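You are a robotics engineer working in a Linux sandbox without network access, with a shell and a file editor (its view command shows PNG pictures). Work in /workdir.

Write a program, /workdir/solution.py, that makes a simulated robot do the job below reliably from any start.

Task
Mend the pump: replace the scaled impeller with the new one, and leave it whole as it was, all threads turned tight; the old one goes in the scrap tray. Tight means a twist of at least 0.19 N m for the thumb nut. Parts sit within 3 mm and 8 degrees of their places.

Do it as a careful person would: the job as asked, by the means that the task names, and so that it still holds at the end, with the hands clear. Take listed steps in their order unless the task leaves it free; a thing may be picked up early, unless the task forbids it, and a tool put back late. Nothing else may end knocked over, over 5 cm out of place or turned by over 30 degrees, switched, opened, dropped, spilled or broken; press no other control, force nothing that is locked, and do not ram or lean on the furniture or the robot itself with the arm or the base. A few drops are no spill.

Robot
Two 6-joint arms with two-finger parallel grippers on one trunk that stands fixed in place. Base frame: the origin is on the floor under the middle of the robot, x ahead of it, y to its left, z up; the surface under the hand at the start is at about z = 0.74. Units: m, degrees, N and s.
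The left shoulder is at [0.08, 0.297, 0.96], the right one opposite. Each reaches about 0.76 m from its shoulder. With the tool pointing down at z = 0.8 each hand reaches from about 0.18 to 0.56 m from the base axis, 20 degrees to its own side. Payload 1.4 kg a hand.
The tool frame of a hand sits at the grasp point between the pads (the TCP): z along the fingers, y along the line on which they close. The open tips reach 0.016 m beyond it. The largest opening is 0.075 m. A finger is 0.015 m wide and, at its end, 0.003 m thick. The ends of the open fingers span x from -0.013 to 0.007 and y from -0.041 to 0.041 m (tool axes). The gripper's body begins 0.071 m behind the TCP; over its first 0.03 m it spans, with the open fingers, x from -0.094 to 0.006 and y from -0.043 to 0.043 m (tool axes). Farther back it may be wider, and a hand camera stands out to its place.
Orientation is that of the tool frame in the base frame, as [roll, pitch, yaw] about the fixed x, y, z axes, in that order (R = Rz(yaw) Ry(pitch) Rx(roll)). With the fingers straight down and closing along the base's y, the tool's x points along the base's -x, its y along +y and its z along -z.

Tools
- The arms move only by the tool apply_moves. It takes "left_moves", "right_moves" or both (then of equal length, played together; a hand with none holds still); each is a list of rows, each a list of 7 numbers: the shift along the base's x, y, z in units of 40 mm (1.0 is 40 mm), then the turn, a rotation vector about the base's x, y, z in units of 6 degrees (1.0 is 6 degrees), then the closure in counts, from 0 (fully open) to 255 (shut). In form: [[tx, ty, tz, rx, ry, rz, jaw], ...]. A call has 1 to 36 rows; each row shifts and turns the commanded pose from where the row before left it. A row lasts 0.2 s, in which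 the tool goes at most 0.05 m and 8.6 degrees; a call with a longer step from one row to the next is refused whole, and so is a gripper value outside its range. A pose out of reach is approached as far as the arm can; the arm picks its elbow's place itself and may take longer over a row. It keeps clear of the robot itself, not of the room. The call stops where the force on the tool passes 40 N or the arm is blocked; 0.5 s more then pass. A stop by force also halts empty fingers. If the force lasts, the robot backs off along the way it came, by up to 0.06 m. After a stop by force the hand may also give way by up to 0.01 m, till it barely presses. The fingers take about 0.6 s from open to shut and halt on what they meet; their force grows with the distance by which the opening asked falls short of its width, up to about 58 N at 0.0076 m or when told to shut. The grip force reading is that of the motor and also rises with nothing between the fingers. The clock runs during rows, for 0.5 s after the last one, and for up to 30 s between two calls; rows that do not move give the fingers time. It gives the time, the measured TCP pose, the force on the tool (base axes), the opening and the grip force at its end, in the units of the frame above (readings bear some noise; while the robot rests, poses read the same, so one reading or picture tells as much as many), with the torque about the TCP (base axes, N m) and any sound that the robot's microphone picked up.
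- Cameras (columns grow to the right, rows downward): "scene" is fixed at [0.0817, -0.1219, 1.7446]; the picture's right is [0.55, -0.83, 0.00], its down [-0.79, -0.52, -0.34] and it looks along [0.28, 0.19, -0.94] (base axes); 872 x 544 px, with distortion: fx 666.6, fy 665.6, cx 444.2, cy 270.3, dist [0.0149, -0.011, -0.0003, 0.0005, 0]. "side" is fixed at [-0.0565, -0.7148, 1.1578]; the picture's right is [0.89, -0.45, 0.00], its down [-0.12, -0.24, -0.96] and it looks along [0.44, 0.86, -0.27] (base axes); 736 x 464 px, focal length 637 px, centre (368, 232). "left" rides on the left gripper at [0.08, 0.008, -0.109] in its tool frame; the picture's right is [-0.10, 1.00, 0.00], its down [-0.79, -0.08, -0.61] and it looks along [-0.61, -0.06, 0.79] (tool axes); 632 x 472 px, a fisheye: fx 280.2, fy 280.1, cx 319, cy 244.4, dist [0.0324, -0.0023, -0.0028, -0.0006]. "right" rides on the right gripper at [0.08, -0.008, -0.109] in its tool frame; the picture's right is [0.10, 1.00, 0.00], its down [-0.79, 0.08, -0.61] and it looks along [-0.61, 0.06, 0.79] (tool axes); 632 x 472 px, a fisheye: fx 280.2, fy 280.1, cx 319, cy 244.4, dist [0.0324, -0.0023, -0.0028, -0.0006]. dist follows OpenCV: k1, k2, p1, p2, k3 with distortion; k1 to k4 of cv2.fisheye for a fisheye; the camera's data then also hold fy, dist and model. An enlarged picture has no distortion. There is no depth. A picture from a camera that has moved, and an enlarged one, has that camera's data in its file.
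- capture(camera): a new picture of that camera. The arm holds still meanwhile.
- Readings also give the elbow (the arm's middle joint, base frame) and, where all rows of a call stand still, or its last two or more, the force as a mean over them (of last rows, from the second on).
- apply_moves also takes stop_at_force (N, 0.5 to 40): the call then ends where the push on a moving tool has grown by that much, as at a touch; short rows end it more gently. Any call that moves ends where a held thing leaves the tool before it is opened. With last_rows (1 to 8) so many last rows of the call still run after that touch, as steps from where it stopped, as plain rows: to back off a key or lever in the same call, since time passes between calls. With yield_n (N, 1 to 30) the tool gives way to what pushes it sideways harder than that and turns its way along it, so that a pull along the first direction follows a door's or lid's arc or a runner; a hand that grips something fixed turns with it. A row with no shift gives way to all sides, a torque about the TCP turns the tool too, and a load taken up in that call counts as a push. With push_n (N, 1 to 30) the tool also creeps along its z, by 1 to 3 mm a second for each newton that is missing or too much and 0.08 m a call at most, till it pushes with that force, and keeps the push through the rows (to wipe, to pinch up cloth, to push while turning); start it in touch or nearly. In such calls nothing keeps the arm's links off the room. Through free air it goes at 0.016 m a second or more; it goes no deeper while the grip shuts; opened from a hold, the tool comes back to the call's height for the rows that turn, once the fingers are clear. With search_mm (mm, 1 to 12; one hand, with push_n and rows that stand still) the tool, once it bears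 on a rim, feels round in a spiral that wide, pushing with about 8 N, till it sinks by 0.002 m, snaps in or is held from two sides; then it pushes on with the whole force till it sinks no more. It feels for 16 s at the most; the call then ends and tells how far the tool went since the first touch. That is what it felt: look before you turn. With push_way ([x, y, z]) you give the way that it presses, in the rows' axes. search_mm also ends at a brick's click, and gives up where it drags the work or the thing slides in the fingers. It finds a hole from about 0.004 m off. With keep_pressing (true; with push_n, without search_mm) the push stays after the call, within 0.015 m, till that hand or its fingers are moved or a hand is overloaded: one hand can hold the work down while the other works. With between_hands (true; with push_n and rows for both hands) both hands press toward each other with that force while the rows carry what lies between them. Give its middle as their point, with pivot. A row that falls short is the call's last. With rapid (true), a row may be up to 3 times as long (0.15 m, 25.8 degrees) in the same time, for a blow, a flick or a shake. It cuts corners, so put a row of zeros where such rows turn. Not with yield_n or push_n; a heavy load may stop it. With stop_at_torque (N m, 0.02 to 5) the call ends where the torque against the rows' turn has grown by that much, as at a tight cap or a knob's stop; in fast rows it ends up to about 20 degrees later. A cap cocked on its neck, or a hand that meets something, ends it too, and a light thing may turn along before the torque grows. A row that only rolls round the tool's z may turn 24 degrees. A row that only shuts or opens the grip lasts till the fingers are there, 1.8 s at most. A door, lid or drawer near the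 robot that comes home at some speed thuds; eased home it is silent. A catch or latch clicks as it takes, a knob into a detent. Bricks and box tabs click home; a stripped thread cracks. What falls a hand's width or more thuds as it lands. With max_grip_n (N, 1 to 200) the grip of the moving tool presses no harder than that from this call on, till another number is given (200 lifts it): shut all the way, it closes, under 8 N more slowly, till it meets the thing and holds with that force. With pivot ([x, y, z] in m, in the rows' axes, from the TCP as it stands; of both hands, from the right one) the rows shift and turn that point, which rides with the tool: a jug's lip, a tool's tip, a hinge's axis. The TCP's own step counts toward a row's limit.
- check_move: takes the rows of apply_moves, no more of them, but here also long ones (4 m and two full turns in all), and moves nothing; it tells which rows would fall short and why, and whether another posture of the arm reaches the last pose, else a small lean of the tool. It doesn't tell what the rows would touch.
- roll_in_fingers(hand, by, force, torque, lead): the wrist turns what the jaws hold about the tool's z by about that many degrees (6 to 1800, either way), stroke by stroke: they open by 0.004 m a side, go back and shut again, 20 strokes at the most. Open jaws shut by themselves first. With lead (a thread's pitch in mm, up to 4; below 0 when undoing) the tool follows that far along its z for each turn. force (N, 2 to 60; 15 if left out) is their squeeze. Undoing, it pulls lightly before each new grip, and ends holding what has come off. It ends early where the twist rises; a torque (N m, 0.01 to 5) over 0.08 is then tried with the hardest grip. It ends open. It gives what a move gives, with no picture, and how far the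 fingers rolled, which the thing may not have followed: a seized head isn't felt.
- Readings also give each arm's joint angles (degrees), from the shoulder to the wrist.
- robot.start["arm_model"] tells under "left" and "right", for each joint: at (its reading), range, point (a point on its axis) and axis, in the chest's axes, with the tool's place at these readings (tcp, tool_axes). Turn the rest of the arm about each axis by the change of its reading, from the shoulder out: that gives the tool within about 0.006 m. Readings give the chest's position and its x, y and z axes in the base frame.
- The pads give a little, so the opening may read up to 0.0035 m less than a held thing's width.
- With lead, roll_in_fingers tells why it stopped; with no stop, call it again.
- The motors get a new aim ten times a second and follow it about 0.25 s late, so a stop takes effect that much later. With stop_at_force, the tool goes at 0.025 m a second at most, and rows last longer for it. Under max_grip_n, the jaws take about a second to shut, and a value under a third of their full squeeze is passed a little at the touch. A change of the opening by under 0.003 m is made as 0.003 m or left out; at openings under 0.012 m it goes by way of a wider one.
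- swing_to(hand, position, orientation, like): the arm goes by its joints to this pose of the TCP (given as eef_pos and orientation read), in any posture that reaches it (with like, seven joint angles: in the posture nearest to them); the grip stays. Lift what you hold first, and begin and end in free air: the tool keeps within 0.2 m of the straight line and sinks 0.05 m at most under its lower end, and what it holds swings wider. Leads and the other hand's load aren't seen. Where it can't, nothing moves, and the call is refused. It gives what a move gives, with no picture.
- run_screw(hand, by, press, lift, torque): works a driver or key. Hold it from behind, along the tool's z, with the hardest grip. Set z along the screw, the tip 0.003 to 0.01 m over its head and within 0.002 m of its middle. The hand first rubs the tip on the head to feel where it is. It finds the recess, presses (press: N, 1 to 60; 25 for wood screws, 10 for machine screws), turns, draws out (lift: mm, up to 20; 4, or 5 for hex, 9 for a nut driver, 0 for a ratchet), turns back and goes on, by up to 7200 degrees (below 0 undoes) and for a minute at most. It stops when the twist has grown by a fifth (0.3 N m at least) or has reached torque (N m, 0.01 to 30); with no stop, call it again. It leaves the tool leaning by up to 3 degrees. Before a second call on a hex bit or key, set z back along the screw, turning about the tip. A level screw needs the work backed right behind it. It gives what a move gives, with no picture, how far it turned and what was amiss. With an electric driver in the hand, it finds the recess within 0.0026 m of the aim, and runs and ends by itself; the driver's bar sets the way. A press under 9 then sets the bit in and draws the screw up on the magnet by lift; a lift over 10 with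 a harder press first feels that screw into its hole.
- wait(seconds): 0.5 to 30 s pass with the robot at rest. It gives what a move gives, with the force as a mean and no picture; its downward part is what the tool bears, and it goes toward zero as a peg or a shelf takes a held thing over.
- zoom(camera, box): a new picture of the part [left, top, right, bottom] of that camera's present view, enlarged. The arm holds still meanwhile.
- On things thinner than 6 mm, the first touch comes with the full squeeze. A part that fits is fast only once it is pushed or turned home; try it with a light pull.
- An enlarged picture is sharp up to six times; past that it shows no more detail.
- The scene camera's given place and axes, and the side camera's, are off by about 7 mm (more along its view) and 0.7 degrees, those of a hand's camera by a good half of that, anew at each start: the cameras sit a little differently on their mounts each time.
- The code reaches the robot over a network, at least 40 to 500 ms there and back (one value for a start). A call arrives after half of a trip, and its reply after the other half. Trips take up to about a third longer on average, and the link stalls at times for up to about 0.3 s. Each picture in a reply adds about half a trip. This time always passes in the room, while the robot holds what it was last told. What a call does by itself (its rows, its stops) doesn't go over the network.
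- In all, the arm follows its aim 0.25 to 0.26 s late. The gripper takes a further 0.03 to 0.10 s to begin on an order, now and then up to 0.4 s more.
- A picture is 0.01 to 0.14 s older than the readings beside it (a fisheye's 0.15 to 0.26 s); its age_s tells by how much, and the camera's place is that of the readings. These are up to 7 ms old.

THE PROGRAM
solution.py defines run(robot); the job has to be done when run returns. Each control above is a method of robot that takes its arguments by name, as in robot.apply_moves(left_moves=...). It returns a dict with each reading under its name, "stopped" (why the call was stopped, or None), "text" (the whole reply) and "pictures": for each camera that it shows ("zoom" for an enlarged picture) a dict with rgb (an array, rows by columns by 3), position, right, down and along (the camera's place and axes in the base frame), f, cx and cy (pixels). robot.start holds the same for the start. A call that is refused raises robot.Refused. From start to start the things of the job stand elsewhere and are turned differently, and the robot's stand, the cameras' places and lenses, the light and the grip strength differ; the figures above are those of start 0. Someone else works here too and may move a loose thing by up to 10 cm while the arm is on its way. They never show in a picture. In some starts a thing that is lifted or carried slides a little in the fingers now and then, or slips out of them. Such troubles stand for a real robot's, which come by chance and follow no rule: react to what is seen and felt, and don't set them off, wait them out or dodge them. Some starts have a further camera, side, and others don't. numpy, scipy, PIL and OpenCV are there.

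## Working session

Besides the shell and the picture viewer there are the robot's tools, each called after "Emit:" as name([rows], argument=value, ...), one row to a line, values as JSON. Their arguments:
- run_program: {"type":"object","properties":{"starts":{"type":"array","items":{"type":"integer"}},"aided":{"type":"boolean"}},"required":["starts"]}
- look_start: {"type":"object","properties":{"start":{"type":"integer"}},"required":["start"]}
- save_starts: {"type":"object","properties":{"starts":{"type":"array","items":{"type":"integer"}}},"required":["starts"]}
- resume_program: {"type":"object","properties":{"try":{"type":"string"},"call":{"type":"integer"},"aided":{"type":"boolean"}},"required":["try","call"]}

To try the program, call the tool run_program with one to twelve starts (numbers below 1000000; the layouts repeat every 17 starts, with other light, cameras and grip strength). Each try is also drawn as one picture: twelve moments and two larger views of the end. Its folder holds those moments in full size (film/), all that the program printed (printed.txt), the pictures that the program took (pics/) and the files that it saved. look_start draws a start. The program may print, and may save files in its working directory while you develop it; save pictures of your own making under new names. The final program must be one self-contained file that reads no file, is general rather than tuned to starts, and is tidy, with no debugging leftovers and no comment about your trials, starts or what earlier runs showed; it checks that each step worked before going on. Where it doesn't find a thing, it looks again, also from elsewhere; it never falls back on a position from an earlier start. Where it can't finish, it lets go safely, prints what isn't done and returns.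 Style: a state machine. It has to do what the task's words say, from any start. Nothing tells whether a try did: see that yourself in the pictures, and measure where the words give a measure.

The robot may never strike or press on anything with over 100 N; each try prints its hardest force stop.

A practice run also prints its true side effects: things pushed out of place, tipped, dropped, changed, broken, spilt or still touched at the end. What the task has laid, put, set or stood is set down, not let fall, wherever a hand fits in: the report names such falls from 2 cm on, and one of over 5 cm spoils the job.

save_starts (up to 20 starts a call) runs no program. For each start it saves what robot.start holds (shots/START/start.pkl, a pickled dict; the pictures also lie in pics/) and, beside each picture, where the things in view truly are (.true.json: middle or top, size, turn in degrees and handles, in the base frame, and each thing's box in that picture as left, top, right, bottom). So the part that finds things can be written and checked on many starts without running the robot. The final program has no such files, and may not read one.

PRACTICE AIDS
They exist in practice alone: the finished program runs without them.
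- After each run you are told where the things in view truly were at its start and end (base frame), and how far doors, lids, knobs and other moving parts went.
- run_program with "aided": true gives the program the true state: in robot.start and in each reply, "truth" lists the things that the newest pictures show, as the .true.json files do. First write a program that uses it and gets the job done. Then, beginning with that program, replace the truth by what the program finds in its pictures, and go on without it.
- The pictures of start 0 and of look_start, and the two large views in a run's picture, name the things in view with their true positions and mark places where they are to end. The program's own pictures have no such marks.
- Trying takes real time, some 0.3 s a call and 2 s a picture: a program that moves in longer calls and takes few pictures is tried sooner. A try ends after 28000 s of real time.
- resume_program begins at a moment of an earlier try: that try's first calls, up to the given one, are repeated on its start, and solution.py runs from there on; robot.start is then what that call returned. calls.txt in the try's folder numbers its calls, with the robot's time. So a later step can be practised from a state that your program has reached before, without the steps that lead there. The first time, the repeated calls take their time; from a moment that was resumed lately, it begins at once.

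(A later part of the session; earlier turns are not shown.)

```bash
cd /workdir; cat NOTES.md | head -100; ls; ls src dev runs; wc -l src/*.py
```

```text
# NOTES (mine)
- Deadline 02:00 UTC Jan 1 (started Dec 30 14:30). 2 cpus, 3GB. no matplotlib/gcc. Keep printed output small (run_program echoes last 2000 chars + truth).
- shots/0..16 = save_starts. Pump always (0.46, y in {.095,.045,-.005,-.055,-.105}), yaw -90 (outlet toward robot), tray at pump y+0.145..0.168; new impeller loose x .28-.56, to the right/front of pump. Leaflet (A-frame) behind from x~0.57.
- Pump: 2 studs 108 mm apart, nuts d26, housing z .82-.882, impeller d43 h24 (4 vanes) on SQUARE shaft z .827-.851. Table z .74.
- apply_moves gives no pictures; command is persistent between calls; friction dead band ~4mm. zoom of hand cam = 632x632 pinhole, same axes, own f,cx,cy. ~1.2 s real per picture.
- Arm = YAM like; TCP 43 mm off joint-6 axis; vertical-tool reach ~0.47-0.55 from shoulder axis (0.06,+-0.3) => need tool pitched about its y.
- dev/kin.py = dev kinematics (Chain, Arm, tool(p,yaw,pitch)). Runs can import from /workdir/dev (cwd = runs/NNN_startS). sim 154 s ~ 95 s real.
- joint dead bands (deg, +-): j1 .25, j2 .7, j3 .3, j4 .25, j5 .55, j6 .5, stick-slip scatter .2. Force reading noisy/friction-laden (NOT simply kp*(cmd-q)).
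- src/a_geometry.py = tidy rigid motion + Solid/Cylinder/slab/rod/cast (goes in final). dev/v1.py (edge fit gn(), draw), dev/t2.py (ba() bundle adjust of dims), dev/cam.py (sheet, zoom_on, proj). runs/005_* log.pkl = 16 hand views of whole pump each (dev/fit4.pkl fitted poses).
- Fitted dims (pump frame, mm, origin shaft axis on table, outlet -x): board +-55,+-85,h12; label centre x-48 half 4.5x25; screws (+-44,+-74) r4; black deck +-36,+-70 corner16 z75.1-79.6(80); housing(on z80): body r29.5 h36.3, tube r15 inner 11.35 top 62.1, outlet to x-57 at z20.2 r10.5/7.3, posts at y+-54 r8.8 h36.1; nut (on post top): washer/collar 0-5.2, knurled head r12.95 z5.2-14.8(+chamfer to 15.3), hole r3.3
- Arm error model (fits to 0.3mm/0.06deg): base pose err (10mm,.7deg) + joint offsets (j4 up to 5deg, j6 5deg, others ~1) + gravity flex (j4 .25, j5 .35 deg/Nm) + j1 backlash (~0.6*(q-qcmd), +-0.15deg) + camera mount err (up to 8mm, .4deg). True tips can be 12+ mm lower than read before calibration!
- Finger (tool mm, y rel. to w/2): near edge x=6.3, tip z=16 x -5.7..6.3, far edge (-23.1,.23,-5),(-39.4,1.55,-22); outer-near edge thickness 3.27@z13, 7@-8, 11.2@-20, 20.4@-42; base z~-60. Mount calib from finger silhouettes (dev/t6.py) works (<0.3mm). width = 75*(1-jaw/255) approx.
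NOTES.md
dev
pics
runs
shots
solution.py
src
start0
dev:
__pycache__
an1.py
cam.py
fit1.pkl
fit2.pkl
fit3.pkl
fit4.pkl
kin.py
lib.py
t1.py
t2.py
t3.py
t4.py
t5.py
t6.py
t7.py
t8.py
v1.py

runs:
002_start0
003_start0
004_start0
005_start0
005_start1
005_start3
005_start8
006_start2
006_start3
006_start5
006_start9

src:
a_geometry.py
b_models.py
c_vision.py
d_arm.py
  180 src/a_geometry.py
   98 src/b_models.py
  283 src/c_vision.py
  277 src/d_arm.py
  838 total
```

```bash
cd /workdir; cat src/a_geometry.py src/b_models.py
```

```text
import cv2
import numpy as np
from scipy.spatial import ConvexHull
from scipy.spatial.transform import Rotation

MM = 0.001
DEG = np.pi / 180
X, Y, Z = np.eye(3)


# ---------------------------------------------------------------- rigid motions

def turn(vector):
    return cv2.Rodrigues(np.asarray(vector, float))[0]


def turn_vector(matrix):
    return Rotation.from_matrix(matrix).as_rotvec()


def pose(position=(0, 0, 0), axes=None):
    result = np.eye(4)
    result[:3, 3] = position
    if axes is not None:
        result[:3, :3] = axes
    return result


def upright(position, yaw=0.0):
    return pose(position, turn(Z * yaw))


def inverse(frame):
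    return pose(-frame[:3, :3].T @ frame[:3, 3], frame[:3, :3].T)


def apply(frame, points):
    return np.asarray(points) @ frame[:3, :3].T + frame[:3, 3]


def nudged(frame, step):
    """The frame shifted by step[:3] and turned about its own origin by step[3:]."""
    return pose(frame[:3, 3] + step[:3], turn(step[3:]) @ frame[:3, :3])


def shifted(frame, shift):
    return pose(frame[:3, 3] + shift, frame[:3, :3])


def difference(frame, other):
    """The step that nudges other into frame."""
    return np.r_[frame[:3, 3] - other[:3, 3], turn_vector(frame[:3, :3] @ other[:3, :3].T)]


def heading(frame):
    return np.arctan2(frame[1, 0], frame[0, 0])


def lean(frame):
    return np.arccos(np.clip(frame[2, 2], -1, 1))


def wrap(angle, period=2 * np.pi):
    return (angle + period / 2) % period - period / 2


def norm(vectors):
    return np.linalg.norm(vectors, axis=-1)


def unit(vectors):
    return vectors / np.maximum(norm(vectors), 1e-12)[..., None]


def around(count):
    angles = (np.arange(count) + 0.5) * 2 * np.pi / count
    return np.c_[np.cos(angles), np.sin(angles)]


# ---------------------------------------------------------------- solids

class Solid:
    """A convex body of one colour. trust weighs its outline in a fit."""

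    def __init__(self, corners, colour, trust=1.0, edges=()):
        self.colour, self.trust = colour, trust
        self.corners = np.asarray(corners, float)
        self.planes = np.unique(ConvexHull(self.corners).equations.round(7), axis=0)
        self.edges = edges

    def hit(self, eye, rays):
        """How far along each ray the body is met; infinite where it is missed."""
        slope = rays @ self.planes[:, :3].T
        reach = -(self.planes[:, :3] @ eye + self.planes[:, 3]) / np.where(slope == 0, 1e-12, slope)
        enter = np.where(slope < 0, reach, -np.inf).max(axis=1)
        leave = np.where(slope >= 0, reach, np.inf).min(axis=1)
        return np.where((enter < leave) & (enter > 0), enter, np.inf)

    def outline(self, eye):
        """Points on the edges, and the edges' directions there."""
        points, directions = [np.empty((0, 3))], [np.empty((0, 3))]
        for first, second, count in self.edges:
            start, end = self.corners[first], self.corners[second]
            points.append(start + np.outer((np.arange(count) + 0.5) / count, end - start))
            directions.append(np.tile(unit(end - start), (count, 1)))
        return np.vstack(points), np.vstack(directions)


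class Cylinder:
    """A round body that begins at foot and runs along one of the part's axes."""

    def __init__(self, foot, length, radius, colour, trust=1.0, axis=2, count=40):
        self.colour, self.trust = colour, trust
        self.foot, self.length, self.radius = np.asarray(foot, float), length, radius
        self.axis, self.across = np.eye(3)[axis], np.delete(np.eye(3), axis, axis=0)
        self.count = count
        rim = self.foot + radius * around(12) @ self.across
        self.corners = np.vstack([rim, rim + length * self.axis])

    def hit(self, eye, rays):
        centre, flat = self.across @ (eye - self.foot), rays @ self.across.T
        square, half = np.maximum((flat ** 2).sum(axis=1), 1e-12), flat @ centre
        gap = half ** 2 - square * (centre @ centre - self.radius ** 2)
        root = np.sqrt(np.maximum(gap, 0))
        slope, level = rays @ self.axis + 1e-12, self.axis @ (eye - self.foot)
        ends = np.array([-level / slope, (self.length - level) / slope])
        enter = np.maximum((-half - root) / square, ends.min(axis=0))
        leave = np.minimum((-half + root) / square, ends.max(axis=0))
        return np.where((gap > 0) & (enter < leave) & (enter > 0), enter, np.inf)

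    def outline(self, eye):
        spokes = around(self.count) @ self.across
        rim, tangents = self.foot + self.radius * spokes, np.cross(self.axis, spokes)
        if self.length < MM:
            return rim + self.length * self.axis, tangents
        points, directions = [rim, rim + self.length * self.axis], [tangents, tangents]
        toward = self.across.T @ self.across @ (eye - self.foot)
        cosine = min(self.radius / max(norm(toward), 1e-9), 1.0)
        count = self.count // 3
        heights = np.outer((np.arange(count) + 0.5) / count * self.length, self.axis)
        for sine in np.array([-1, 1]) * np.sqrt(1 - cosine ** 2):
            spoke = cosine * unit(toward) + sine * np.cross(self.axis, unit(toward))
            points.append(self.foot + self.radius * spoke + heights)
            directions.append(np.tile(self.axis, (count, 1)))
        return np.vstack(points), np.vstack(directions)


def slab(centre, half, heights, colour, trust=1.0, corner=0.0, spacing=3.0):
    """A plate with square or rounded corners, given in millimetres."""
    steps = np.linspace(0, np.pi / 2, 7) if corner else np.zeros(1)
    ring = np.array([
        np.add(centre, np.multiply(signs, np.subtract(half, corner)))
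        + corner * np.array([np.cos(angle + k * np.pi / 2), np.sin(angle + k * np.pi / 2)])
        for k, signs in enumerate([(1, 1), (-1, 1), (-1, -1), (1, -1)]) for angle in steps])
    size = len(ring)
    corners = np.vstack([np.c_[ring, np.full(size, height)] for height in heights])
    pairs = [(size + k, size + (k + 1) % size) for k in range(size)]
    if heights[1] - heights[0] > 1:
        pairs += [(k, (k + 1) % size) for k in range(size)]
        pairs += [] if corner else [(k, size + k) for k in range(size)]
    edges = [(a, b, max(1, round(norm(corners[a] - corners[b]) / spacing))) for a, b in pairs]
    return Solid(corners * MM, colour, trust, edges)


def rod(foot, length, radius, colour, trust=1.0, axis=2, count=40):
    """A cylinder given in millimetres."""
    return Cylinder(np.multiply(foot, MM), length * MM, radius * MM, colour, trust, axis, count)


def cast(bodies, eye, rays):
    """Distance and colour of what each ray meets first. bodies holds (solids, pose) pairs."""
    depth, colour = np.full(len(rays), np.inf), np.full(len(rays), "", "U8")
    for solids, frame in bodies:
        local_eye, local_rays = apply(inverse(frame), eye), rays @ frame[:3, :3]
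        for solid in solids:
            reach = solid.hit(local_eye, local_rays)
            nearer = reach < depth
            depth[nearer], colour[nearer] = reach[nearer], solid.colour
    return depth, colour


# ---------------------------------------------------------------- the pump and its parts
# All places are in the pump's frame: its origin is on the bench under the shaft, z is up,
# the outlet points along -x. A part's origin is the middle of its underside.

STUD_Y = 54.0
DECK = 80.0
POST = 36.1

STAND = [
    slab((0, 0), (54.8, 84.8), (0, 11.9), "wood", 0.3, spacing=5),
    slab((-47.9, 0), (4.5, 24.9), (11.9, 12.1), "brass"),
    slab((0, 0), (35.9, 69.9), (75.1, 79.6), "black", corner=15.9),
    slab((0, 0), (30, 66), (12, 75), "", 0),
    slab((0, 0), (37, 33), (20, 66), "", 0),
    *[rod((43.9 * a, 73.9 * b, 11.9), 0.3, 4, "white", count=12) for a in (-1, 1) for b in (-1, 1)],
]
HOUSING = [
    rod((0, 0, 0), 36.3, 29.5, "white", count=60),
    rod((0, 0, 36.3), 25.8, 15.0, "white"),
    rod((0, 0, 62.1), 0.1, 11.35, ""),
    rod((-57, 0, 20.2), 37, 10.5, "white", axis=0),
    rod((-57.1, 0, 20.2), 0.1, 7.3, "", axis=0, count=20),
    slab((0, 0), (2, 50), (0, 33), "white", 0),
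    *[rod((0, STUD_Y * side, 0), POST, 8.8, "white") for side in (-1, 1)],
]
NUT = [
    rod((0, 0, 0), 5.2, 9, "black", 0),
    rod((0, 0, 5.2), 9.55, 12.95, "brass", count=48),
    rod((0, 0, 14.75), 0.55, 12.0, "brass", 0),
    rod((0, 0, 15.3), 0.1, 3.3, "", 2.0, count=16),
]


def impeller(colour):
    return [
        rod((0, 0, 0), 2, 21.5, colour, count=60),
        rod((0, 0, 2), 21, 8.3, colour),
        slab((0, 0), (21.3, 1.2), (2, 14), colour, spacing=1.5),
        slab((0, 0), (1.2, 21.3), (2, 14), colour, spacing=1.5),
    ]


def tray(half=50.0, wall=3.0, height=25.0):
    middle = half - wall / 2
    return [slab((0, 0), (half - 1, half - 1), (0, 4), "red", 0, corner=9)] + [
        slab(centre, size, (0, height), "red", spacing=4) for centre, size in (
            ((middle, 0), (wall / 2, half - 8)), ((-middle, 0), (wall / 2, half - 8)),
            ((0, middle), (half - 8, wall / 2)), ((0, -middle), (half - 8, wall / 2)))]


# ---------------------------------------------------------------- the gripper, in tool axes

TIP = np.array([0.3, 0, 16]) * MM
WIDEST = 75 * MM
FINGER_SECTIONS = [
    # z, far x, inner y, outer y at the near edge
    (15.6, -5.9, 0.0, 2.8), (-5, -23.1, 0.25, 6.5), (-22, -39.4, 1.55, 12.0), (-58, -85.0, 2.5, 24.0)]
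FINGER_EDGES = [
    # the two ends, the number of points, and whether the edge shows from inside or outside
    ((-5.67, 0, 16), (-23.11, 0.23, -5), 14, "inner"),
    ((-23.11, 0.23, -5), (-39.43, 1.55, -22), 10, "inner"),
    ((-4.17, 0, 16), (4.5, 0, 16), 6, "inner"),
    ((6.3, 3.27, 13), (6.3, 6.99, -8), 16, "outer"),
    ((6.3, 11.19, -20), (6.3, 20.4, -42), 14, "outer"),
    ((6.3, 0.2, 15.21), (6.3, 1.2, 15.21), 5, "end"),
]
GRIPPER_BODY = [slab((-44, 0), (50, 52), (-101, -60), "black", 0)]


def finger_solids(side):
    rings = [[(x, side * y, z) for x in (6.3, far) for y in (inner, outer)]
             for z, far, inner, outer in FINGER_SECTIONS]
    return [Solid(np.array(a + b) * MM, "finger", 0) for a, b in zip(rings, rings[1:])]


FINGERS = {side: finger_solids(side) for side in (-1, 1)}


def gripper(tool, width):
    """The gripper as (solids, pose) pairs."""
    return [(GRIPPER_BODY, tool)] + [
        (FINGERS[side], tool @ pose(Y * side * width / 2)) for side in (-1, 1)]


def finger_outline(width, eye):
    """Points and directions of the finger edges that stand out against the background."""
    points, directions = [], []
    for side in (-1, 1):
        aside = width / 2 - side * eye[1]
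        for start, end, count, kind in FINGER_EDGES:
            if (kind == "inner" and aside < 8 * MM) or (kind == "outer" and aside > 40 * MM):
                continue
            line = np.linspace(start, end, 2 * count + 1)[1::2] * MM + Y * width / 2
            points.append(line * (1, side, 1))
            directions.append(np.tile(unit(np.subtract(end, start) * (1, side, 1)), (count, 1)))
    return np.vstack(points), np.vstack(directions)
```

```bash
cd /workdir; cat src/c_vision.py
```

```text
# ---------------------------------------------------------------- pictures

# Mean and spread of each colour, as the logarithms of brightness, red / green and
# green / blue, counted from the bench top's.
COLOURS = {
    "wood": ((0.0, -0.01, 0.01), (0.50, 0.06, 0.09)),
    "black": ((-1.2, -0.18, -0.27), (0.40, 0.10, 0.12)),
    "white": ((0.15, -0.17, -0.23), (0.45, 0.06, 0.08)),
    "brass": ((-0.35, 0.08, 0.60), (0.55, 0.14, 0.24)),
    "red": ((-0.65, 0.85, -0.25), (0.50, 0.35, 0.20)),
}


def tints(rgb):
    logs = np.log(cv2.GaussianBlur(rgb.astype(np.float32), (0, 0), 0.8) + 6)
    return np.stack([logs.mean(axis=-1), logs[..., 0] - logs[..., 1], logs[..., 1] - logs[..., 2]], -1)


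def camera_pose(picture):
    axes = np.array([picture["right"], picture["down"], picture["along"]]).T
    return pose(picture["position"], Rotation.from_matrix(axes).as_matrix())


def sample(image, pixels):
    """Bilinear values of an image at an array of (column, row) pairs."""
    flat = (pixels.reshape(-1, 2) - 0.5).astype(np.float32)
    grid = np.resize(flat, (len(flat) // 1024 + 1, 1024, 2))
    values = cv2.remap(image, grid, None, cv2.INTER_LINEAR, borderMode=cv2.BORDER_REPLICATE)
    return values.reshape(-1, *image.shape[2:])[:len(flat)].reshape(pixels.shape[:-1] + image.shape[2:])


class View:
    """A picture, the pose of its camera, and the colour that the bench has in that camera."""

    def __init__(self, picture, frame, bench=None):
        self.picture, self.frame, self.bench = picture, frame, bench
        self.size = np.array(picture["rgb"].shape[1::-1])
        self.smooth = cv2.GaussianBlur(picture["rgb"].astype(np.float32), (0, 0), 0.8)
        self.shares = None

    @property
    def eye(self):
        return self.frame[:3, 3]

    def project(self, points):
        picture = self.picture
        x, y, z = np.moveaxis((np.asarray(points) - self.eye) @ self.frame[:3, :3], -1, 0)
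        if picture.get("model") == "fisheye":
            off_axis = np.hypot(x, y) + 1e-12
            angle = np.arctan2(off_axis, z)
            scale = angle * np.polyval([*picture["dist"][::-1], 1], angle ** 2) / off_axis
            x, y = x * scale, y * scale
        else:
            x, y = x / np.maximum(z, MM), y / np.maximum(z, MM)
            if picture.get("model") == "radial":
                k1, k2, p1, p2, k3 = picture["dist"]
                square = np.minimum(x * x + y * y, 2)
                scale = np.polyval([k3, k2, k1, 1], square)
                x, y = (x * scale + 2 * p1 * x * y + p2 * (square + 2 * x * x),
                        y * scale + 2 * p2 * x * y + p1 * (square + 2 * y * y))
        return np.stack([picture["cx"] + picture["f"] * x,
                         picture["cy"] + picture.get("fy", picture["f"]) * y], -1)

    def contains(self, pixels, border=4):
        return ((pixels > border) & (pixels < self.size - border)).all(axis=-1)

    def pixels_per_metre(self, point):
        along = unit(point - self.eye)
        across = unit(np.cross(along, self.frame[:3, 1]))
        return norm(self.project(point + MM * across) - self.project(point)) / MM

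    def share(self, colour):
        """For each pixel, how likely it is to show that colour."""
        if self.shares is None:
            tint = tints(self.picture["rgb"]) - self.bench
            odds = {name: np.exp(-0.5 * (((tint - mean) / spread) ** 2).sum(axis=-1))
                    for name, (mean, spread) in COLOURS.items()}
            total = sum(odds.values()) + 0.01
            self.shares = {name: (odd / total).astype(np.float32) for name, odd in odds.items()}
        return self.shares[colour]

    def bench_colour(self, points):
        """The commonest warm colour among these points on the bench."""
        pixels = self.project(points)
        tint = sample(tints(self.picture["rgb"]), pixels[self.contains(pixels)])
        return np.median(tint[tint[:, 1] + tint[:, 2] > 0.3], axis=0)

    def box_round(self, centre, radius):
        along = unit(centre - self.eye)
        across = unit(np.cross(along, self.frame[:3, 1]))
        pixels = self.project(centre + radius * around(12) @ np.array([across, np.cross(along, across)]))
        low = np.clip(pixels.min(axis=0), 0, self.size - 40)
        return [int(v) for v in (*low, *np.clip(pixels.max(axis=0), low + 40, self.size))]


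# ---------------------------------------------------------------- fitting a model to pictures

class Edges:
    """Points of an outline, and the steps in colour that a picture has across each of them."""

    def __init__(self, view, points, directions, trust, reach, sides=()):
        self.view, self.points, self.trust = view, points, trust
        self.pixels = view.project(points)
        along = unit(view.project(points + 0.1 * MM * directions) - self.pixels)
        self.across = along[:, ::-1] * (-1, 1)
        steps = np.arange(-int(reach) - 2, int(reach) + 3.0)
        line = self.pixels[:, None] + steps[:, None] * self.across[:, None]
        profile = sum(sample(view.smooth, line + k * along[:, None]) for k in (-1.5, 0, 1.5)) / 3
        slope = norm(profile[:, 2:] - profile[:, :-2]) / 2
        before, peak, after = slope[:, :-2], slope[:, 1:-1], slope[:, 2:]
        self.offsets = steps[2:-2] + np.clip(
            (before - after) / 2 / np.minimum(before - 2 * peak + after, -1e-6), -0.5, 0.5)
        self.strength = np.where((peak > before) & (peak >= after) & (peak > 1.2), np.minimum(peak, 25), 0)
        for sign, colours in zip((1, -1), sides):
            for colour in COLOURS.keys() & set(colours):
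                chosen = colours == colour
                beside = line[chosen, 2:-2] + 3 * sign * self.across[chosen, None]
                self.strength[chosen] *= 0.3 + 0.7 * sample(view.share(colour), beside)

    def match(self, points, tolerance):
        """Distance in pixels from each moved point to its edge, and the weight that it gets."""
        moved = ((self.view.project(points) - self.pixels) * self.across).sum(axis=1)
        misses = self.offsets - moved[:, None]
        best = (np.sqrt(self.strength) * np.exp(-0.5 * (misses / tolerance) ** 2)).argmax(axis=1)
        rows = np.arange(len(points))
        miss, strength = misses[rows, best], self.strength[rows, best]
        return miss, np.minimum(strength / 6, 1) / (1 + (miss / tolerance / 0.6) ** 2) ** 2

    def slopes(self, points, pivot):
        """Pixels across the edge for each part of a small motion about the pivot."""
        pixels = self.view.project(points)
        shift = np.array([((self.view.project(points + 1e-5 * axis) - pixels) * self.across).sum(axis=1)
                          for axis in (X, Y, Z)]).T / 1e-5
        return np.hstack([shift, np.cross(points - pivot, shift)])


def model_edges(view, solids, frame, others, reach):
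    """The edges of a model that this view can see."""
    eye, scene = view.eye, [(solids, frame), *others]
    outlines = [(solid, *solid.outline(apply(inverse(frame), eye))) for solid in solids if solid.trust]
    points = apply(frame, np.vstack([outline[1] for outline in outlines]))
    directions = np.vstack([outline[2] for outline in outlines]) @ frame[:3, :3].T
    trust = np.concatenate([np.full(len(outline[1]), outline[0].trust) for outline in outlines])
    distance, rays = norm(points - eye), unit(points - eye)
    aside = unit(np.cross(rays, directions)) * (
        2.0 / view.pixels_per_metre(points.mean(axis=0)) / norm(points.mean(axis=0) - eye))
    depth, colour = cast(scene, eye, unit(np.vstack([rays + aside, rays - aside, rays + aside / 20, rays - aside / 20])))
    depth, colour = depth.reshape(4, -1) - distance, colour.reshape(4, -1)
    cover = cast(others, eye, unit(np.vstack([rays + 2.5 * aside, rays - 2.5 * aside])))[0].reshape(2, -1)
    seen = ((depth[2:].max(axis=0) > -0.5 * MM) & (depth[:2].min(axis=0) > -12 * MM)
            & (cover.min(axis=0) > distance - 3 * MM) & view.contains(view.project(points)))
    trust = trust * np.where(colour[0] != colour[1], 1, np.where(depth[:2].max(axis=0) > 3 * MM, 0.5, 0.25))
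    return Edges(view, points[seen], directions[seen], trust[seen], reach, colour[:2, seen])


def about(pivot, step):
    """A motion that turns about the pivot and shifts."""
    return nudged(pose(pivot), step) @ pose(-pivot)


class Fit:
    """A model's pose, how well its edges agree with the pictures, and the pose's information."""

    def __init__(self, frame, score=0.0, information=None, points=0.0):
        self.frame, self.score, self.information, self.points = frame, score, information, points


def fit_edges(views, edges_at, guess, spread, pivot, start=None, ranges=(3.0, 1.5, 0.8)):
    """Moves a model until its edges lie on those of the pictures, holding it near the guess.

    edges_at(view, frame, reach) gives the model's edges; ranges are search widths in mm.
    """
    prior = np.diag(1 / np.square(spread)) if np.ndim(spread) == 1 else np.linalg.inv(spread)
    frame = guess if start is None else start
    handle = inverse(guess) @ pose(pivot)
    for width in ranges:
        reaches = [max(width * MM * view.pixels_per_metre(frame[:3, 3] + 0.01 * Z), 2 + 1.5 * width)
                   for view in views]
        found = [edges_at(view, frame, reach) for view, reach in zip(views, reaches)]
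        motion = np.eye(4)
        for _ in range(5):
            centre = (motion @ frame @ handle)[:3, 3]
            information, pull = np.zeros((6, 6)), np.zeros(6)
            agreeing = total = 0.0
            for edges, reach in zip(found, reaches):
                points = apply(motion, edges.points)
                miss, weight = edges.match(points, 0.4 * reach)
                slopes = edges.slopes(points, centre)
                weighted = slopes.T * weight * edges.trust / (0.4 * reach) ** 2
                information, pull = information + weighted @ slopes, pull + weighted @ miss
                agreeing += edges.trust @ ((np.abs(miss) < 0.45 * reach) & (weight > 0.06))
                total += edges.trust.sum()
            astray = difference(motion @ frame @ handle, pose(pivot))
            motion = about(centre, np.linalg.solve(information + prior, pull - prior @ astray)) @ motion
        frame = motion @ frame
    return Fit(frame, agreeing / max(total, 1e-6), information, total)


def colour_spots(view, solids, frame, others, across=26):
    """Visible points on a model and just round it, their colours, and +1 on it or -1 beside it."""
    corners = apply(frame, np.vstack([solid.corners for solid in solids]))
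    centre = (corners.min(axis=0) + corners.max(axis=0)) / 2
    along = unit(centre - view.eye)
    right = unit(np.cross(along, view.frame[:3, 1]))
    axes = np.array([right, np.cross(along, right)])
    flat = (corners - view.eye) @ axes.T / ((corners - view.eye) @ along)[:, None]
    border = 0.15 * np.ptp(flat, axis=0).mean()
    grid = np.meshgrid(*np.linspace(flat.min(axis=0) - border, flat.max(axis=0) + border, across).T)
    rays = unit(along + np.stack(grid, -1).reshape(-1, 2) @ axes)
    depth, colour = cast([(solids, frame)], view.eye, rays)
    cover, backdrop = cast(others, view.eye, rays)
    on = np.isfinite(depth)
    names = [name for name in colour[on] if name in COLOURS and name != "wood"]
    main = max(sorted(set(names)), key=names.count) if names else "wood"
    near = cv2.dilate(on.reshape(across, across).astype(np.uint8), np.ones((5, 5), np.uint8)).ravel() > 0
    depth = np.where(on, depth, norm(centre - view.eye))
    keep = near & (cover > depth) & np.where(on, np.isin(colour, list(COLOURS)), backdrop != main)
    weight = np.where(on, np.where(colour == "wood", 0.2, 1.0), -0.5)
    return (view.eye + rays * depth[:, None])[keep], np.where(on, colour, main)[keep], weight[keep]


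def colour_agreement(view, spots, motions):
    """For each motion of the spots, how well the picture's colours suit them: -1 to 1."""
    points, colours, weight = spots
    pixels = view.project(np.einsum("kij,nj->kni", motions[:, :3, :3], points) + motions[:, None, :3, 3])
    share = np.zeros(pixels.shape[:2])
    for colour in set(colours):
        share[:, colours == colour] = sample(view.share(colour), pixels[:, colours == colour])
    inside = view.contains(pixels, 1)
    seen = np.maximum(inside @ np.abs(weight), 0.6 * np.abs(weight).sum() + 1e-6)
    return ((2 * share - 1) * inside) @ weight / seen


def fit_colours(views, solids, guess, spread, pivot, others, rounds=8):
    """A rough pose, from a shrinking random search for the one that best suits the colours."""
    spots = [colour_spots(view, solids, guess, others, 20 + 2 * len(solids)) for view in views]
    random = np.random.default_rng(0)
    covariance = np.diag(np.square(spread)) if np.ndim(spread) == 1 else spread
    prior, mean = np.linalg.inv(covariance), np.zeros(6)
    for count in [500] + [150] * rounds:
        steps = random.multivariate_normal(mean, covariance, count)
        motions = np.tile(np.eye(4), (count, 1, 1))
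        motions[:, :3, :3] = Rotation.from_rotvec(steps[:, 3:]).as_matrix()
        motions[:, :3, 3] = pivot + steps[:, :3] - motions[:, :3, :3] @ pivot
        merit = sum(colour_agreement(view, spot, motions) for view, spot in zip(views, spots))
        best = steps[np.argsort(merit - 0.003 * ((steps @ prior) * steps).sum(axis=1))[-15:]]
        covariance = 0.3 * covariance + 0.7 * (best - mean).T @ (best - mean) / len(best)
        mean = best.mean(axis=0)
    return about(pivot, mean) @ guess


def locate(views, solids, guess, spread, others=(), pivot=None, rough=True):
    """The pose of a model near a guess: by colours first if rough, and then by edges."""
    pivot = guess[:3, 3] if pivot is None else pivot
    start = fit_colours(views, solids, guess, spread, pivot, others) if rough else guess
    return fit_edges(views, lambda view, frame, reach: model_edges(view, solids, frame, others, reach),
                     guess, spread, pivot, start, (3.0, 2.0, 1.2, 0.7))


def locate_fingers(views, widths):
    """The pose of the tool in views that are given in its own supposed frame."""
    def edges_at(view, frame, reach):
        points, directions = finger_outline(widths[views.index(view)], view.eye)
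        points = apply(frame, points)
        seen = view.contains(view.project(points))
        return Edges(view, points[seen], directions[seen] @ frame[:3, :3].T, np.ones(seen.sum()), reach)

    random = np.random.default_rng(0)
    mean, covariance = np.zeros(3), np.eye(3) * (5 * MM) ** 2
    for count in [600] + [150] * 5:
        shifts, contrast = random.multivariate_normal(mean, covariance, count), 0
        for view in views:
            edges = edges_at(view, np.eye(4), 1)
            pixels = view.project(edges.points + shifts[:, None])
            contrast += np.abs(sample(view.share("black"), pixels + 4 * edges.across)
                               - sample(view.share("black"), pixels - 4 * edges.across)).sum(axis=1)
        best = shifts[np.argsort(contrast)[-12:]]
        covariance = 0.2 * covariance + 0.8 * (best - mean).T @ (best - mean) / len(best)
        mean = best.mean(axis=0)
    return fit_edges(views, edges_at, np.eye(4), [5 * MM] * 3 + [0.3 * DEG] * 3, views[0].eye,
                     pose(mean), (2.0, 1.0, 0.5))
```

```bash
cd /workdir; cat src/d_arm.py; cat dev/lib.py; cat solution.py
```

```text
# ---------------------------------------------------------------- the arms

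JOINTS = [0, 1, 3, 4, 5, 6]
FINGERS_DOWN = np.diag([-1.0, 1.0, -1.0])
LINK_MASSES = np.array([1.4, 1.0, 0.45, 0.4, 0.7])
FRICTION = np.array([0.40, 0.70, 0.35, 0.25, 0.50, 0.50]) * DEG    # how far a joint trails its order
STIFFNESS = np.array([80.0, 80.0, 80.0, 40.0, 10.0, 10.0])         # N m per radian
PLAY = 0.15 * DEG                                                  # backlash of the first joint
STRAIGHT_ELBOW = 14 * DEG

# What the readings get wrong: the base's pose, the joints' zeros, their sag per N m,
# the tool's pose, and the true size of the first joint's backlash.
ERROR_MEAN = np.r_[np.zeros(12), np.array([0, 0.02, 0.05, 0.25, 0.35, 0]) * DEG, np.zeros(7)]
ERROR_SPREAD = np.r_[
    np.array([15, 15, 4]) * MM, np.array([0.5, 0.5, 1.0]) * DEG,
    np.array([0.6, 0.8, 0.8, 3.0, 1.5, 3.0]) * DEG,
    np.array([0.01, 0.03, 0.08, 0.15, 0.2, 0.01]) * DEG,
    np.full(3, 0.5 * MM), np.full(3, 0.25 * DEG), 0.05 * DEG]
ERROR_LEFT_OVER = np.r_[np.full(3, 0.4 * MM), np.full(3, 0.1 * DEG)]


def hand_pose(tip, yaw, pitch):
    """The tool's pose with its fingertips at tip, leaning back by pitch and facing along yaw."""
    axes = turn(Z * yaw) @ turn(-Y * pitch) @ FINGERS_DOWN
    return pose(tip - axes @ TIP, axes)


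def tip_of(tool):
    return apply(tool, TIP)


def facing(tool):
    return np.arctan2(-tool[0, 1], tool[1, 1])


def between(start, end, step=25 * MM, angle=6.5 * DEG):
    """Evenly spaced tool poses that take the fingertips straight from start to end."""
    change = difference(end @ pose(TIP), start @ pose(TIP))
    count = int(max(1, np.ceil(norm(change[:3]) / step), np.ceil(norm(change[3:]) / angle)))
    return [nudged(start @ pose(TIP), change * k / count) @ pose(-TIP) for k in range(1, count + 1)]


def read_pose(reply, hand):
    axes = Rotation.from_euler("xyz", reply[f"{hand}_orientation"], degrees=True).as_matrix()
    return pose(reply[f"{hand}_eef_pos"], axes)


def solve(forward, target, angles):
    """Joint angles near the given ones for which forward gives the target, or None."""
    for _ in range(30):
        tool, jacobian = forward(angles)
        miss = difference(target, tool)
        if np.abs(miss).max() < 2e-5:
            return angles
        step = np.linalg.solve(jacobian.T @ jacobian + 1e-6 * np.eye(6), jacobian.T @ miss)
        angles = angles + step * min(1, 0.4 / np.abs(step).max())
    return None


class Chain:
    """An arm's geometry as the robot states it, in the base frame."""

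    def __init__(self, start, hand):
        model = start["arm_model"][hand]
        chest = pose(start["chest position"], np.transpose(start["chest axes"]))
        self.zero = np.radians(model["at"])[JOINTS]
        self.limits = np.radians(model["range"])[JOINTS]
        self.limits[2, 0] = STRAIGHT_ELBOW
        self.points = apply(chest, model["point"])[JOINTS]
        self.axes = unit(np.array(model["axis"])[JOINTS]) @ chest[:3, :3].T
        self.tool = chest @ pose(model["tcp"], Rotation.from_matrix(np.transpose(model["tool_axes"])).as_matrix())

    def joints(self, angles):
        """The tool's pose, and a point on each joint's axis and that axis."""
        axes, origin = np.eye(3), np.zeros(3)
        points, directions = np.empty((6, 3)), np.empty((6, 3))
        for k in range(6):
            points[k], directions[k] = axes @ self.points[k] + origin, axes @ self.axes[k]
            axes = axes @ turn(self.axes[k] * (angles[k] - self.zero[k]))
            origin = points[k] - axes @ self.points[k]
        return pose(origin, axes) @ self.tool, points, directions

    def forward(self, angles):
        tool, points, directions = self.joints(angles)
        return tool, np.vstack([np.cross(directions, tool[:3, 3] - points).T, directions.T])

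    def weight_torques(self, angles):
        tool, points, directions = self.joints(angles)
        centres = np.array([points[1:3].mean(axis=0), points[2:4].mean(axis=0), points[3], points[4],
                            apply(tool, (-0.045, 0, -0.11))])
        carried = np.triu(np.ones((6, 5)), -1) * LINK_MASSES
        levers = carried @ centres - carried.sum(axis=1)[:, None] * points
        return (directions * np.cross(levers, -9.81 * Z)).sum(axis=1)

    def room(self, angles):
        """How far the nearest joint is from its end."""
        return min((angles - self.limits[:, 0]).min(), (self.limits[:, 1] - angles).min())


class Calibration:
    """Where the tool truly is in the pump's frame, learnt from the hand camera's sightings."""

    def __init__(self, chain, base):
        self.chain, self.base = chain, base
        self.errors, self.covariance = ERROR_MEAN.copy(), np.diag(ERROR_SPREAD ** 2)
        self.sightings = []
        self.latest = None

    def model(self, angles, slack=0.0):
        """The tool's pose, its Jacobian, and its slopes with respect to the errors."""
        errors, torques = self.errors, self.chain.weight_torques(angles)
        true = angles + errors[6:12] + errors[12:18] * torques + np.eye(6)[0] * errors[24] * slack
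        tool, jacobian = self.chain.forward(true)
        base = nudged(np.eye(4), errors[:6]) @ self.base
        tool = base @ tool @ nudged(np.eye(4), errors[18:24])
        jacobian = np.kron(np.eye(2), base[:3, :3]) @ jacobian
        by_base = np.eye(6)
        by_base[:3, 3:] = np.cross(np.eye(3), tool[:3, 3]).T
        slopes = np.hstack([by_base, jacobian, jacobian * torques,
                            np.kron(np.eye(2), tool[:3, :3]), jacobian[:, :1] * slack])
        return tool, jacobian, slopes

    def forward(self, angles, slack=0.0):
        """The model, corrected near the latest sighting by what that one left unexplained."""
        tool, jacobian, _ = self.model(angles, slack)
        if self.latest is not None:
            seen_at, left_over = self.latest
            tool = nudged(tool, left_over * np.exp(-0.5 * (norm(angles - seen_at) / (15 * DEG)) ** 2))
        return tool, jacobian

    def doubt(self, angles):
        slopes = self.model(angles)[2]
        return slopes @ self.covariance @ slopes.T + np.diag((3 * ERROR_LEFT_OVER) ** 2)

    def learn(self, angles, slack, tool, information):
        noise = np.linalg.inv(information + np.eye(6)) + np.diag(ERROR_LEFT_OVER ** 2)
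        fresh = [s for s in self.sightings if norm(s[0] - angles) > 2 * DEG]
        self.sightings = fresh[-39:] + [(angles, slack, tool, np.linalg.inv(noise))]
        for _ in range(3):
            normal = np.diag(1 / ERROR_SPREAD ** 2)
            pull = normal @ (ERROR_MEAN - self.errors)
            for seen_at, seen_slack, seen, weight in self.sightings:
                expected, _, slopes = self.model(seen_at, seen_slack)
                miss = difference(seen, expected)
                weight = weight / (1 + miss @ weight @ miss / 60) if len(self.sightings) > 3 else weight
                normal, pull = normal + slopes.T @ weight @ slopes, pull + slopes.T @ weight @ miss
            self.errors = self.errors + np.linalg.solve(normal, pull)
        self.covariance = np.linalg.inv(normal)
        trusted = np.linalg.solve(information + np.diag(1 / (2 * ERROR_LEFT_OVER) ** 2), information)
        self.latest = angles, trusted @ difference(tool, self.model(angles, slack)[0])


class OutOfReach(Exception):
    pass


class Arm:
    """Moves one arm in the pump's frame, allowing for its friction and its false readings."""

    def __init__(self, robot, hand, base):
        start = robot.start
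        self.robot, self.hand = robot, hand
        self.chain = Chain(start, hand)
        self.calibration = Calibration(self.chain, base)
        self.mount = inverse(read_pose(start, hand)) @ camera_pose(start["pictures"][hand])
        self.link = np.radians(start[f"{hand}_joint angles"][0])
        self.read(start)
        self.order = read_pose(start, hand)
        self.ordered, self.aim = self.motors.copy(), self.angles.copy()
        self.way, self.bias = np.zeros(6), np.zeros(6)
        self.jaw = 0.0

    def read(self, reply):
        self.reply = reply
        coarse = np.radians(reply[f"{self.hand}_joint angles"])[JOINTS]
        tool, jacobian = self.chain.forward(coarse)
        weighted = jacobian.T / np.repeat([0.06 * MM, 0.04 * DEG], 3) ** 2
        self.motors = coarse + np.linalg.solve(weighted @ jacobian + np.eye(6) / (0.04 * DEG) ** 2,
                                               weighted @ difference(read_pose(reply, self.hand), tool))
        self.link = np.clip(self.link, self.motors[0] - PLAY, self.motors[0] + PLAY)
        self.slack = (self.link - self.motors[0]) / PLAY
        self.angles = np.r_[self.link, self.motors[1:]]
        self.width = reply[f"{self.hand}_width"]

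    @property
    def tool(self):
        return self.calibration.forward(self.angles, self.slack)[0]

    @property
    def force(self):
        force = self.reply.get(f"{self.hand}_mean force", self.reply[f"{self.hand}_force"])
        return self.calibration.base[:3, :3] @ force

    @property
    def torque(self):
        return self.calibration.base[:3, :3] @ self.reply[f"{self.hand}_wrist_torque"]

    def reach(self, tool, near=None):
        """Joint angles for a tool pose, or None if it is out of reach."""
        angles = solve(self.calibration.forward, tool, self.aim if near is None else near)
        return angles if angles is not None and self.chain.room(angles) > 2 * DEG else None

    def route(self, tools):
        angles, path = self.aim, []
        for tool in tools:
            angles = self.reach(tool, angles)
            if angles is None:
                raise OutOfReach
            path.append(angles)
        return path

    def send(self, orders, jaws, **options):
        """Plays joint orders as rows of tool steps."""
        rows = []
        for angles, jaw in zip(orders, jaws):
            end = self.chain.forward(angles)[0]
            step = difference(end, self.order)
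            count = int(max(norm(step[:3]) / 0.048, norm(step[3:]) / (8.4 * DEG))) + 1
            rows += [[*map(float, step / count / np.repeat([0.04, 6 * DEG], 3)), float(jaw)]] * count
            self.order, self.ordered, self.jaw = end, angles, jaw
        for first in range(0, len(rows), 36):
            self.read(self.robot.apply_moves(**{f"{self.hand}_moves": rows[first:first + 36]}, **options))
            if self.reply["stopped"]:
                self.order = read_pose(self.reply, self.hand)
                self.ordered, self.aim, self.way = self.motors.copy(), self.angles.copy(), np.zeros(6)
                return False
        return True

    def orders_for(self, path):
        """Orders that lead each joint along the path, ahead of it by its friction."""
        orders = []
        for angles in path:
            moves = np.abs(angles - self.aim) > 0.04 * DEG
            self.way = np.where(moves, np.sign(angles - self.aim), self.way)
            self.aim = np.where(moves, angles, self.aim)
            self.link = self.aim[0] if moves[0] else self.link
            orders.append(self.aim + self.bias + self.way * FRICTION)
        return orders

    def follow(self, tools, width=None, free=True):
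        """Passes through tool poses. In free air, what is left over teaches the joints' bias."""
        start, jaw = self.angles, self.jaw if width is None else jaw_for(width)
        path = self.route(tools)
        arrived = self.send(self.orders_for(path), [jaw] * len(path))
        if arrived and free:
            moved = np.abs(self.angles - start) > 1 * DEG
            self.bias = self.bias + 0.5 * moved * (self.aim - self.angles)
        return arrived

    def move(self, tool, width=None, free=True, **pace):
        return self.follow(between(self.tool, tool, **pace), width, free)

    def settle(self, tool, point=TIP, within=0.5 * MM, angle=0.6 * DEG, tries=8):
        """Creeps up on a pose until a point that rides with the tool is close to its place."""
        target = self.route([tool])[0]
        for _ in range(tries):
            miss = difference(tool @ pose(point), self.tool @ pose(point))
            if norm(miss[:3]) < within and norm(miss[3:]) < angle:
                return True
            left = target - self.angles
            moves = np.abs(left) > np.array([0.03, 0.03, 0.04, 0.06, 0.08, 0.2]) * DEG
            onward = np.sign(left) == self.way
            order = np.where(onward, self.ordered + 0.8 * left,
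                             target + self.bias + 0.7 * np.sign(left) * FRICTION)
            self.way = np.where(moves, np.sign(left), self.way)
            self.aim = target
            self.send([np.where(moves, order, self.ordered)], [self.jaw])
        return False

    def set_jaw(self, width, **options):
        self.send([self.ordered], [jaw_for(width)], **options)


def jaw_for(width):
    return float(np.clip(255 * (1 - width / WIDEST), 0, 255))

import sys,glob,os,pickle,time
sys.path.insert(0,'/workdir/dev')
for _f in sorted(glob.glob('/workdir/src/[a-z]_*.py')): exec(compile(open(_f).read(),_f,'exec'))
from cam import sheet, load
np.set_printoptions(precision=2,suppress=True,linewidth=200)
U=np.array([1e3]*3+[180/np.pi]*3)
def overlay(view,bodies,others=(),sc=1,im=None,col=(0,255,0)):
    im=cv2.resize(view.picture['rgb'],None,fx=sc,fy=sc,interpolation=cv2.INTER_CUBIC) if im is None else im
    for k,(s,F) in enumerate(bodies):
        e=model_edges(view,s,F,[b for j,b in enumerate(bodies) if j!=k]+list(others),3)
        for u,v in e.pixels*sc-.5: cv2.circle(im,(int(u*16),int(v*16)),12,col,-1,cv2.LINE_AA,4)
    return im
def placed(solids,mm):
    import copy; out=[]
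    for s in solids:
        d=np.array(mm)*MM
        if isinstance(s,Cylinder): c=copy.copy(s); c.foot=s.foot+d; c.corners=s.corners+d
        else: c=Solid(s.corners+d,s.colour,s.trust,s.edges)
        out.append(c)
    return out
WHOLE=STAND+placed(HOUSING,(0,0,DECK))+placed(NUT,(0,54,DECK+POST))+placed(NUT,(0,-54,DECK+POST))
GRID=np.array([(x,y,.74) for x in np.linspace(.22,.56,30) for y in np.linspace(-.4,.4,60)])
def benches(start): return {c:View(p,camera_pose(p)).bench_colour(GRID) for c,p in start['pictures'].items() if c!='side'}
import sys; sys.path.insert(0,'/workdir/dev')
from kin import *
from cam import *
import pickle
def run(robot):
    S=robot.start['pictures']; A={h:Arm(robot,h) for h in('left','right')}
    E={h:inv(read_pose(robot.start,h))@cam_pose(S[h]) for h in A}
    out=[]
    for h,sg in(('left',1),('right',-1)):
        A[h].go(tool([0.3,sg*0.25,1.0],0,0))
    for h,sg in(('left',1),('right',-1)):
        a=A[h]
        a.go(tool([0.3,sg*0.12,0.92],-sg*70,0))
        for jaw in (0,60,120,180,255):
            a.jaw=jaw; a.send([a.cmd]*5)
            out.append(dict(h=h,tag='finger',w=a.r[h+'_width'],r=a.r,pic=robot.zoom(camera=h,box=[225,170,415,360])['pictures']['zoom']))
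        a.go(tool([0.3,sg*0.25,1.0],0,0))
    a,b=A['left'],A['right']
    a.jaw=160;b.jaw=0
    a.go(tool([0.36,0.12,0.95],0,0))
    b.go(tool([0.30,-0.06,0.99],60,25))
    for yaw in (-30,-5,20,60):
        a.go(tool([0.36,0.12,0.95],yaw,0))
        out.append(dict(h='right',tag='other',r=a.r,pic=zoom_on(robot,'right',S['right'],read_pose(a.r,'right')@E['right'],a.cmd[:3,3]+[0,0,.025],0.06)))
    pickle.dump(dict(out=out,start=robot.start),open('log.pkl','wb'))
```

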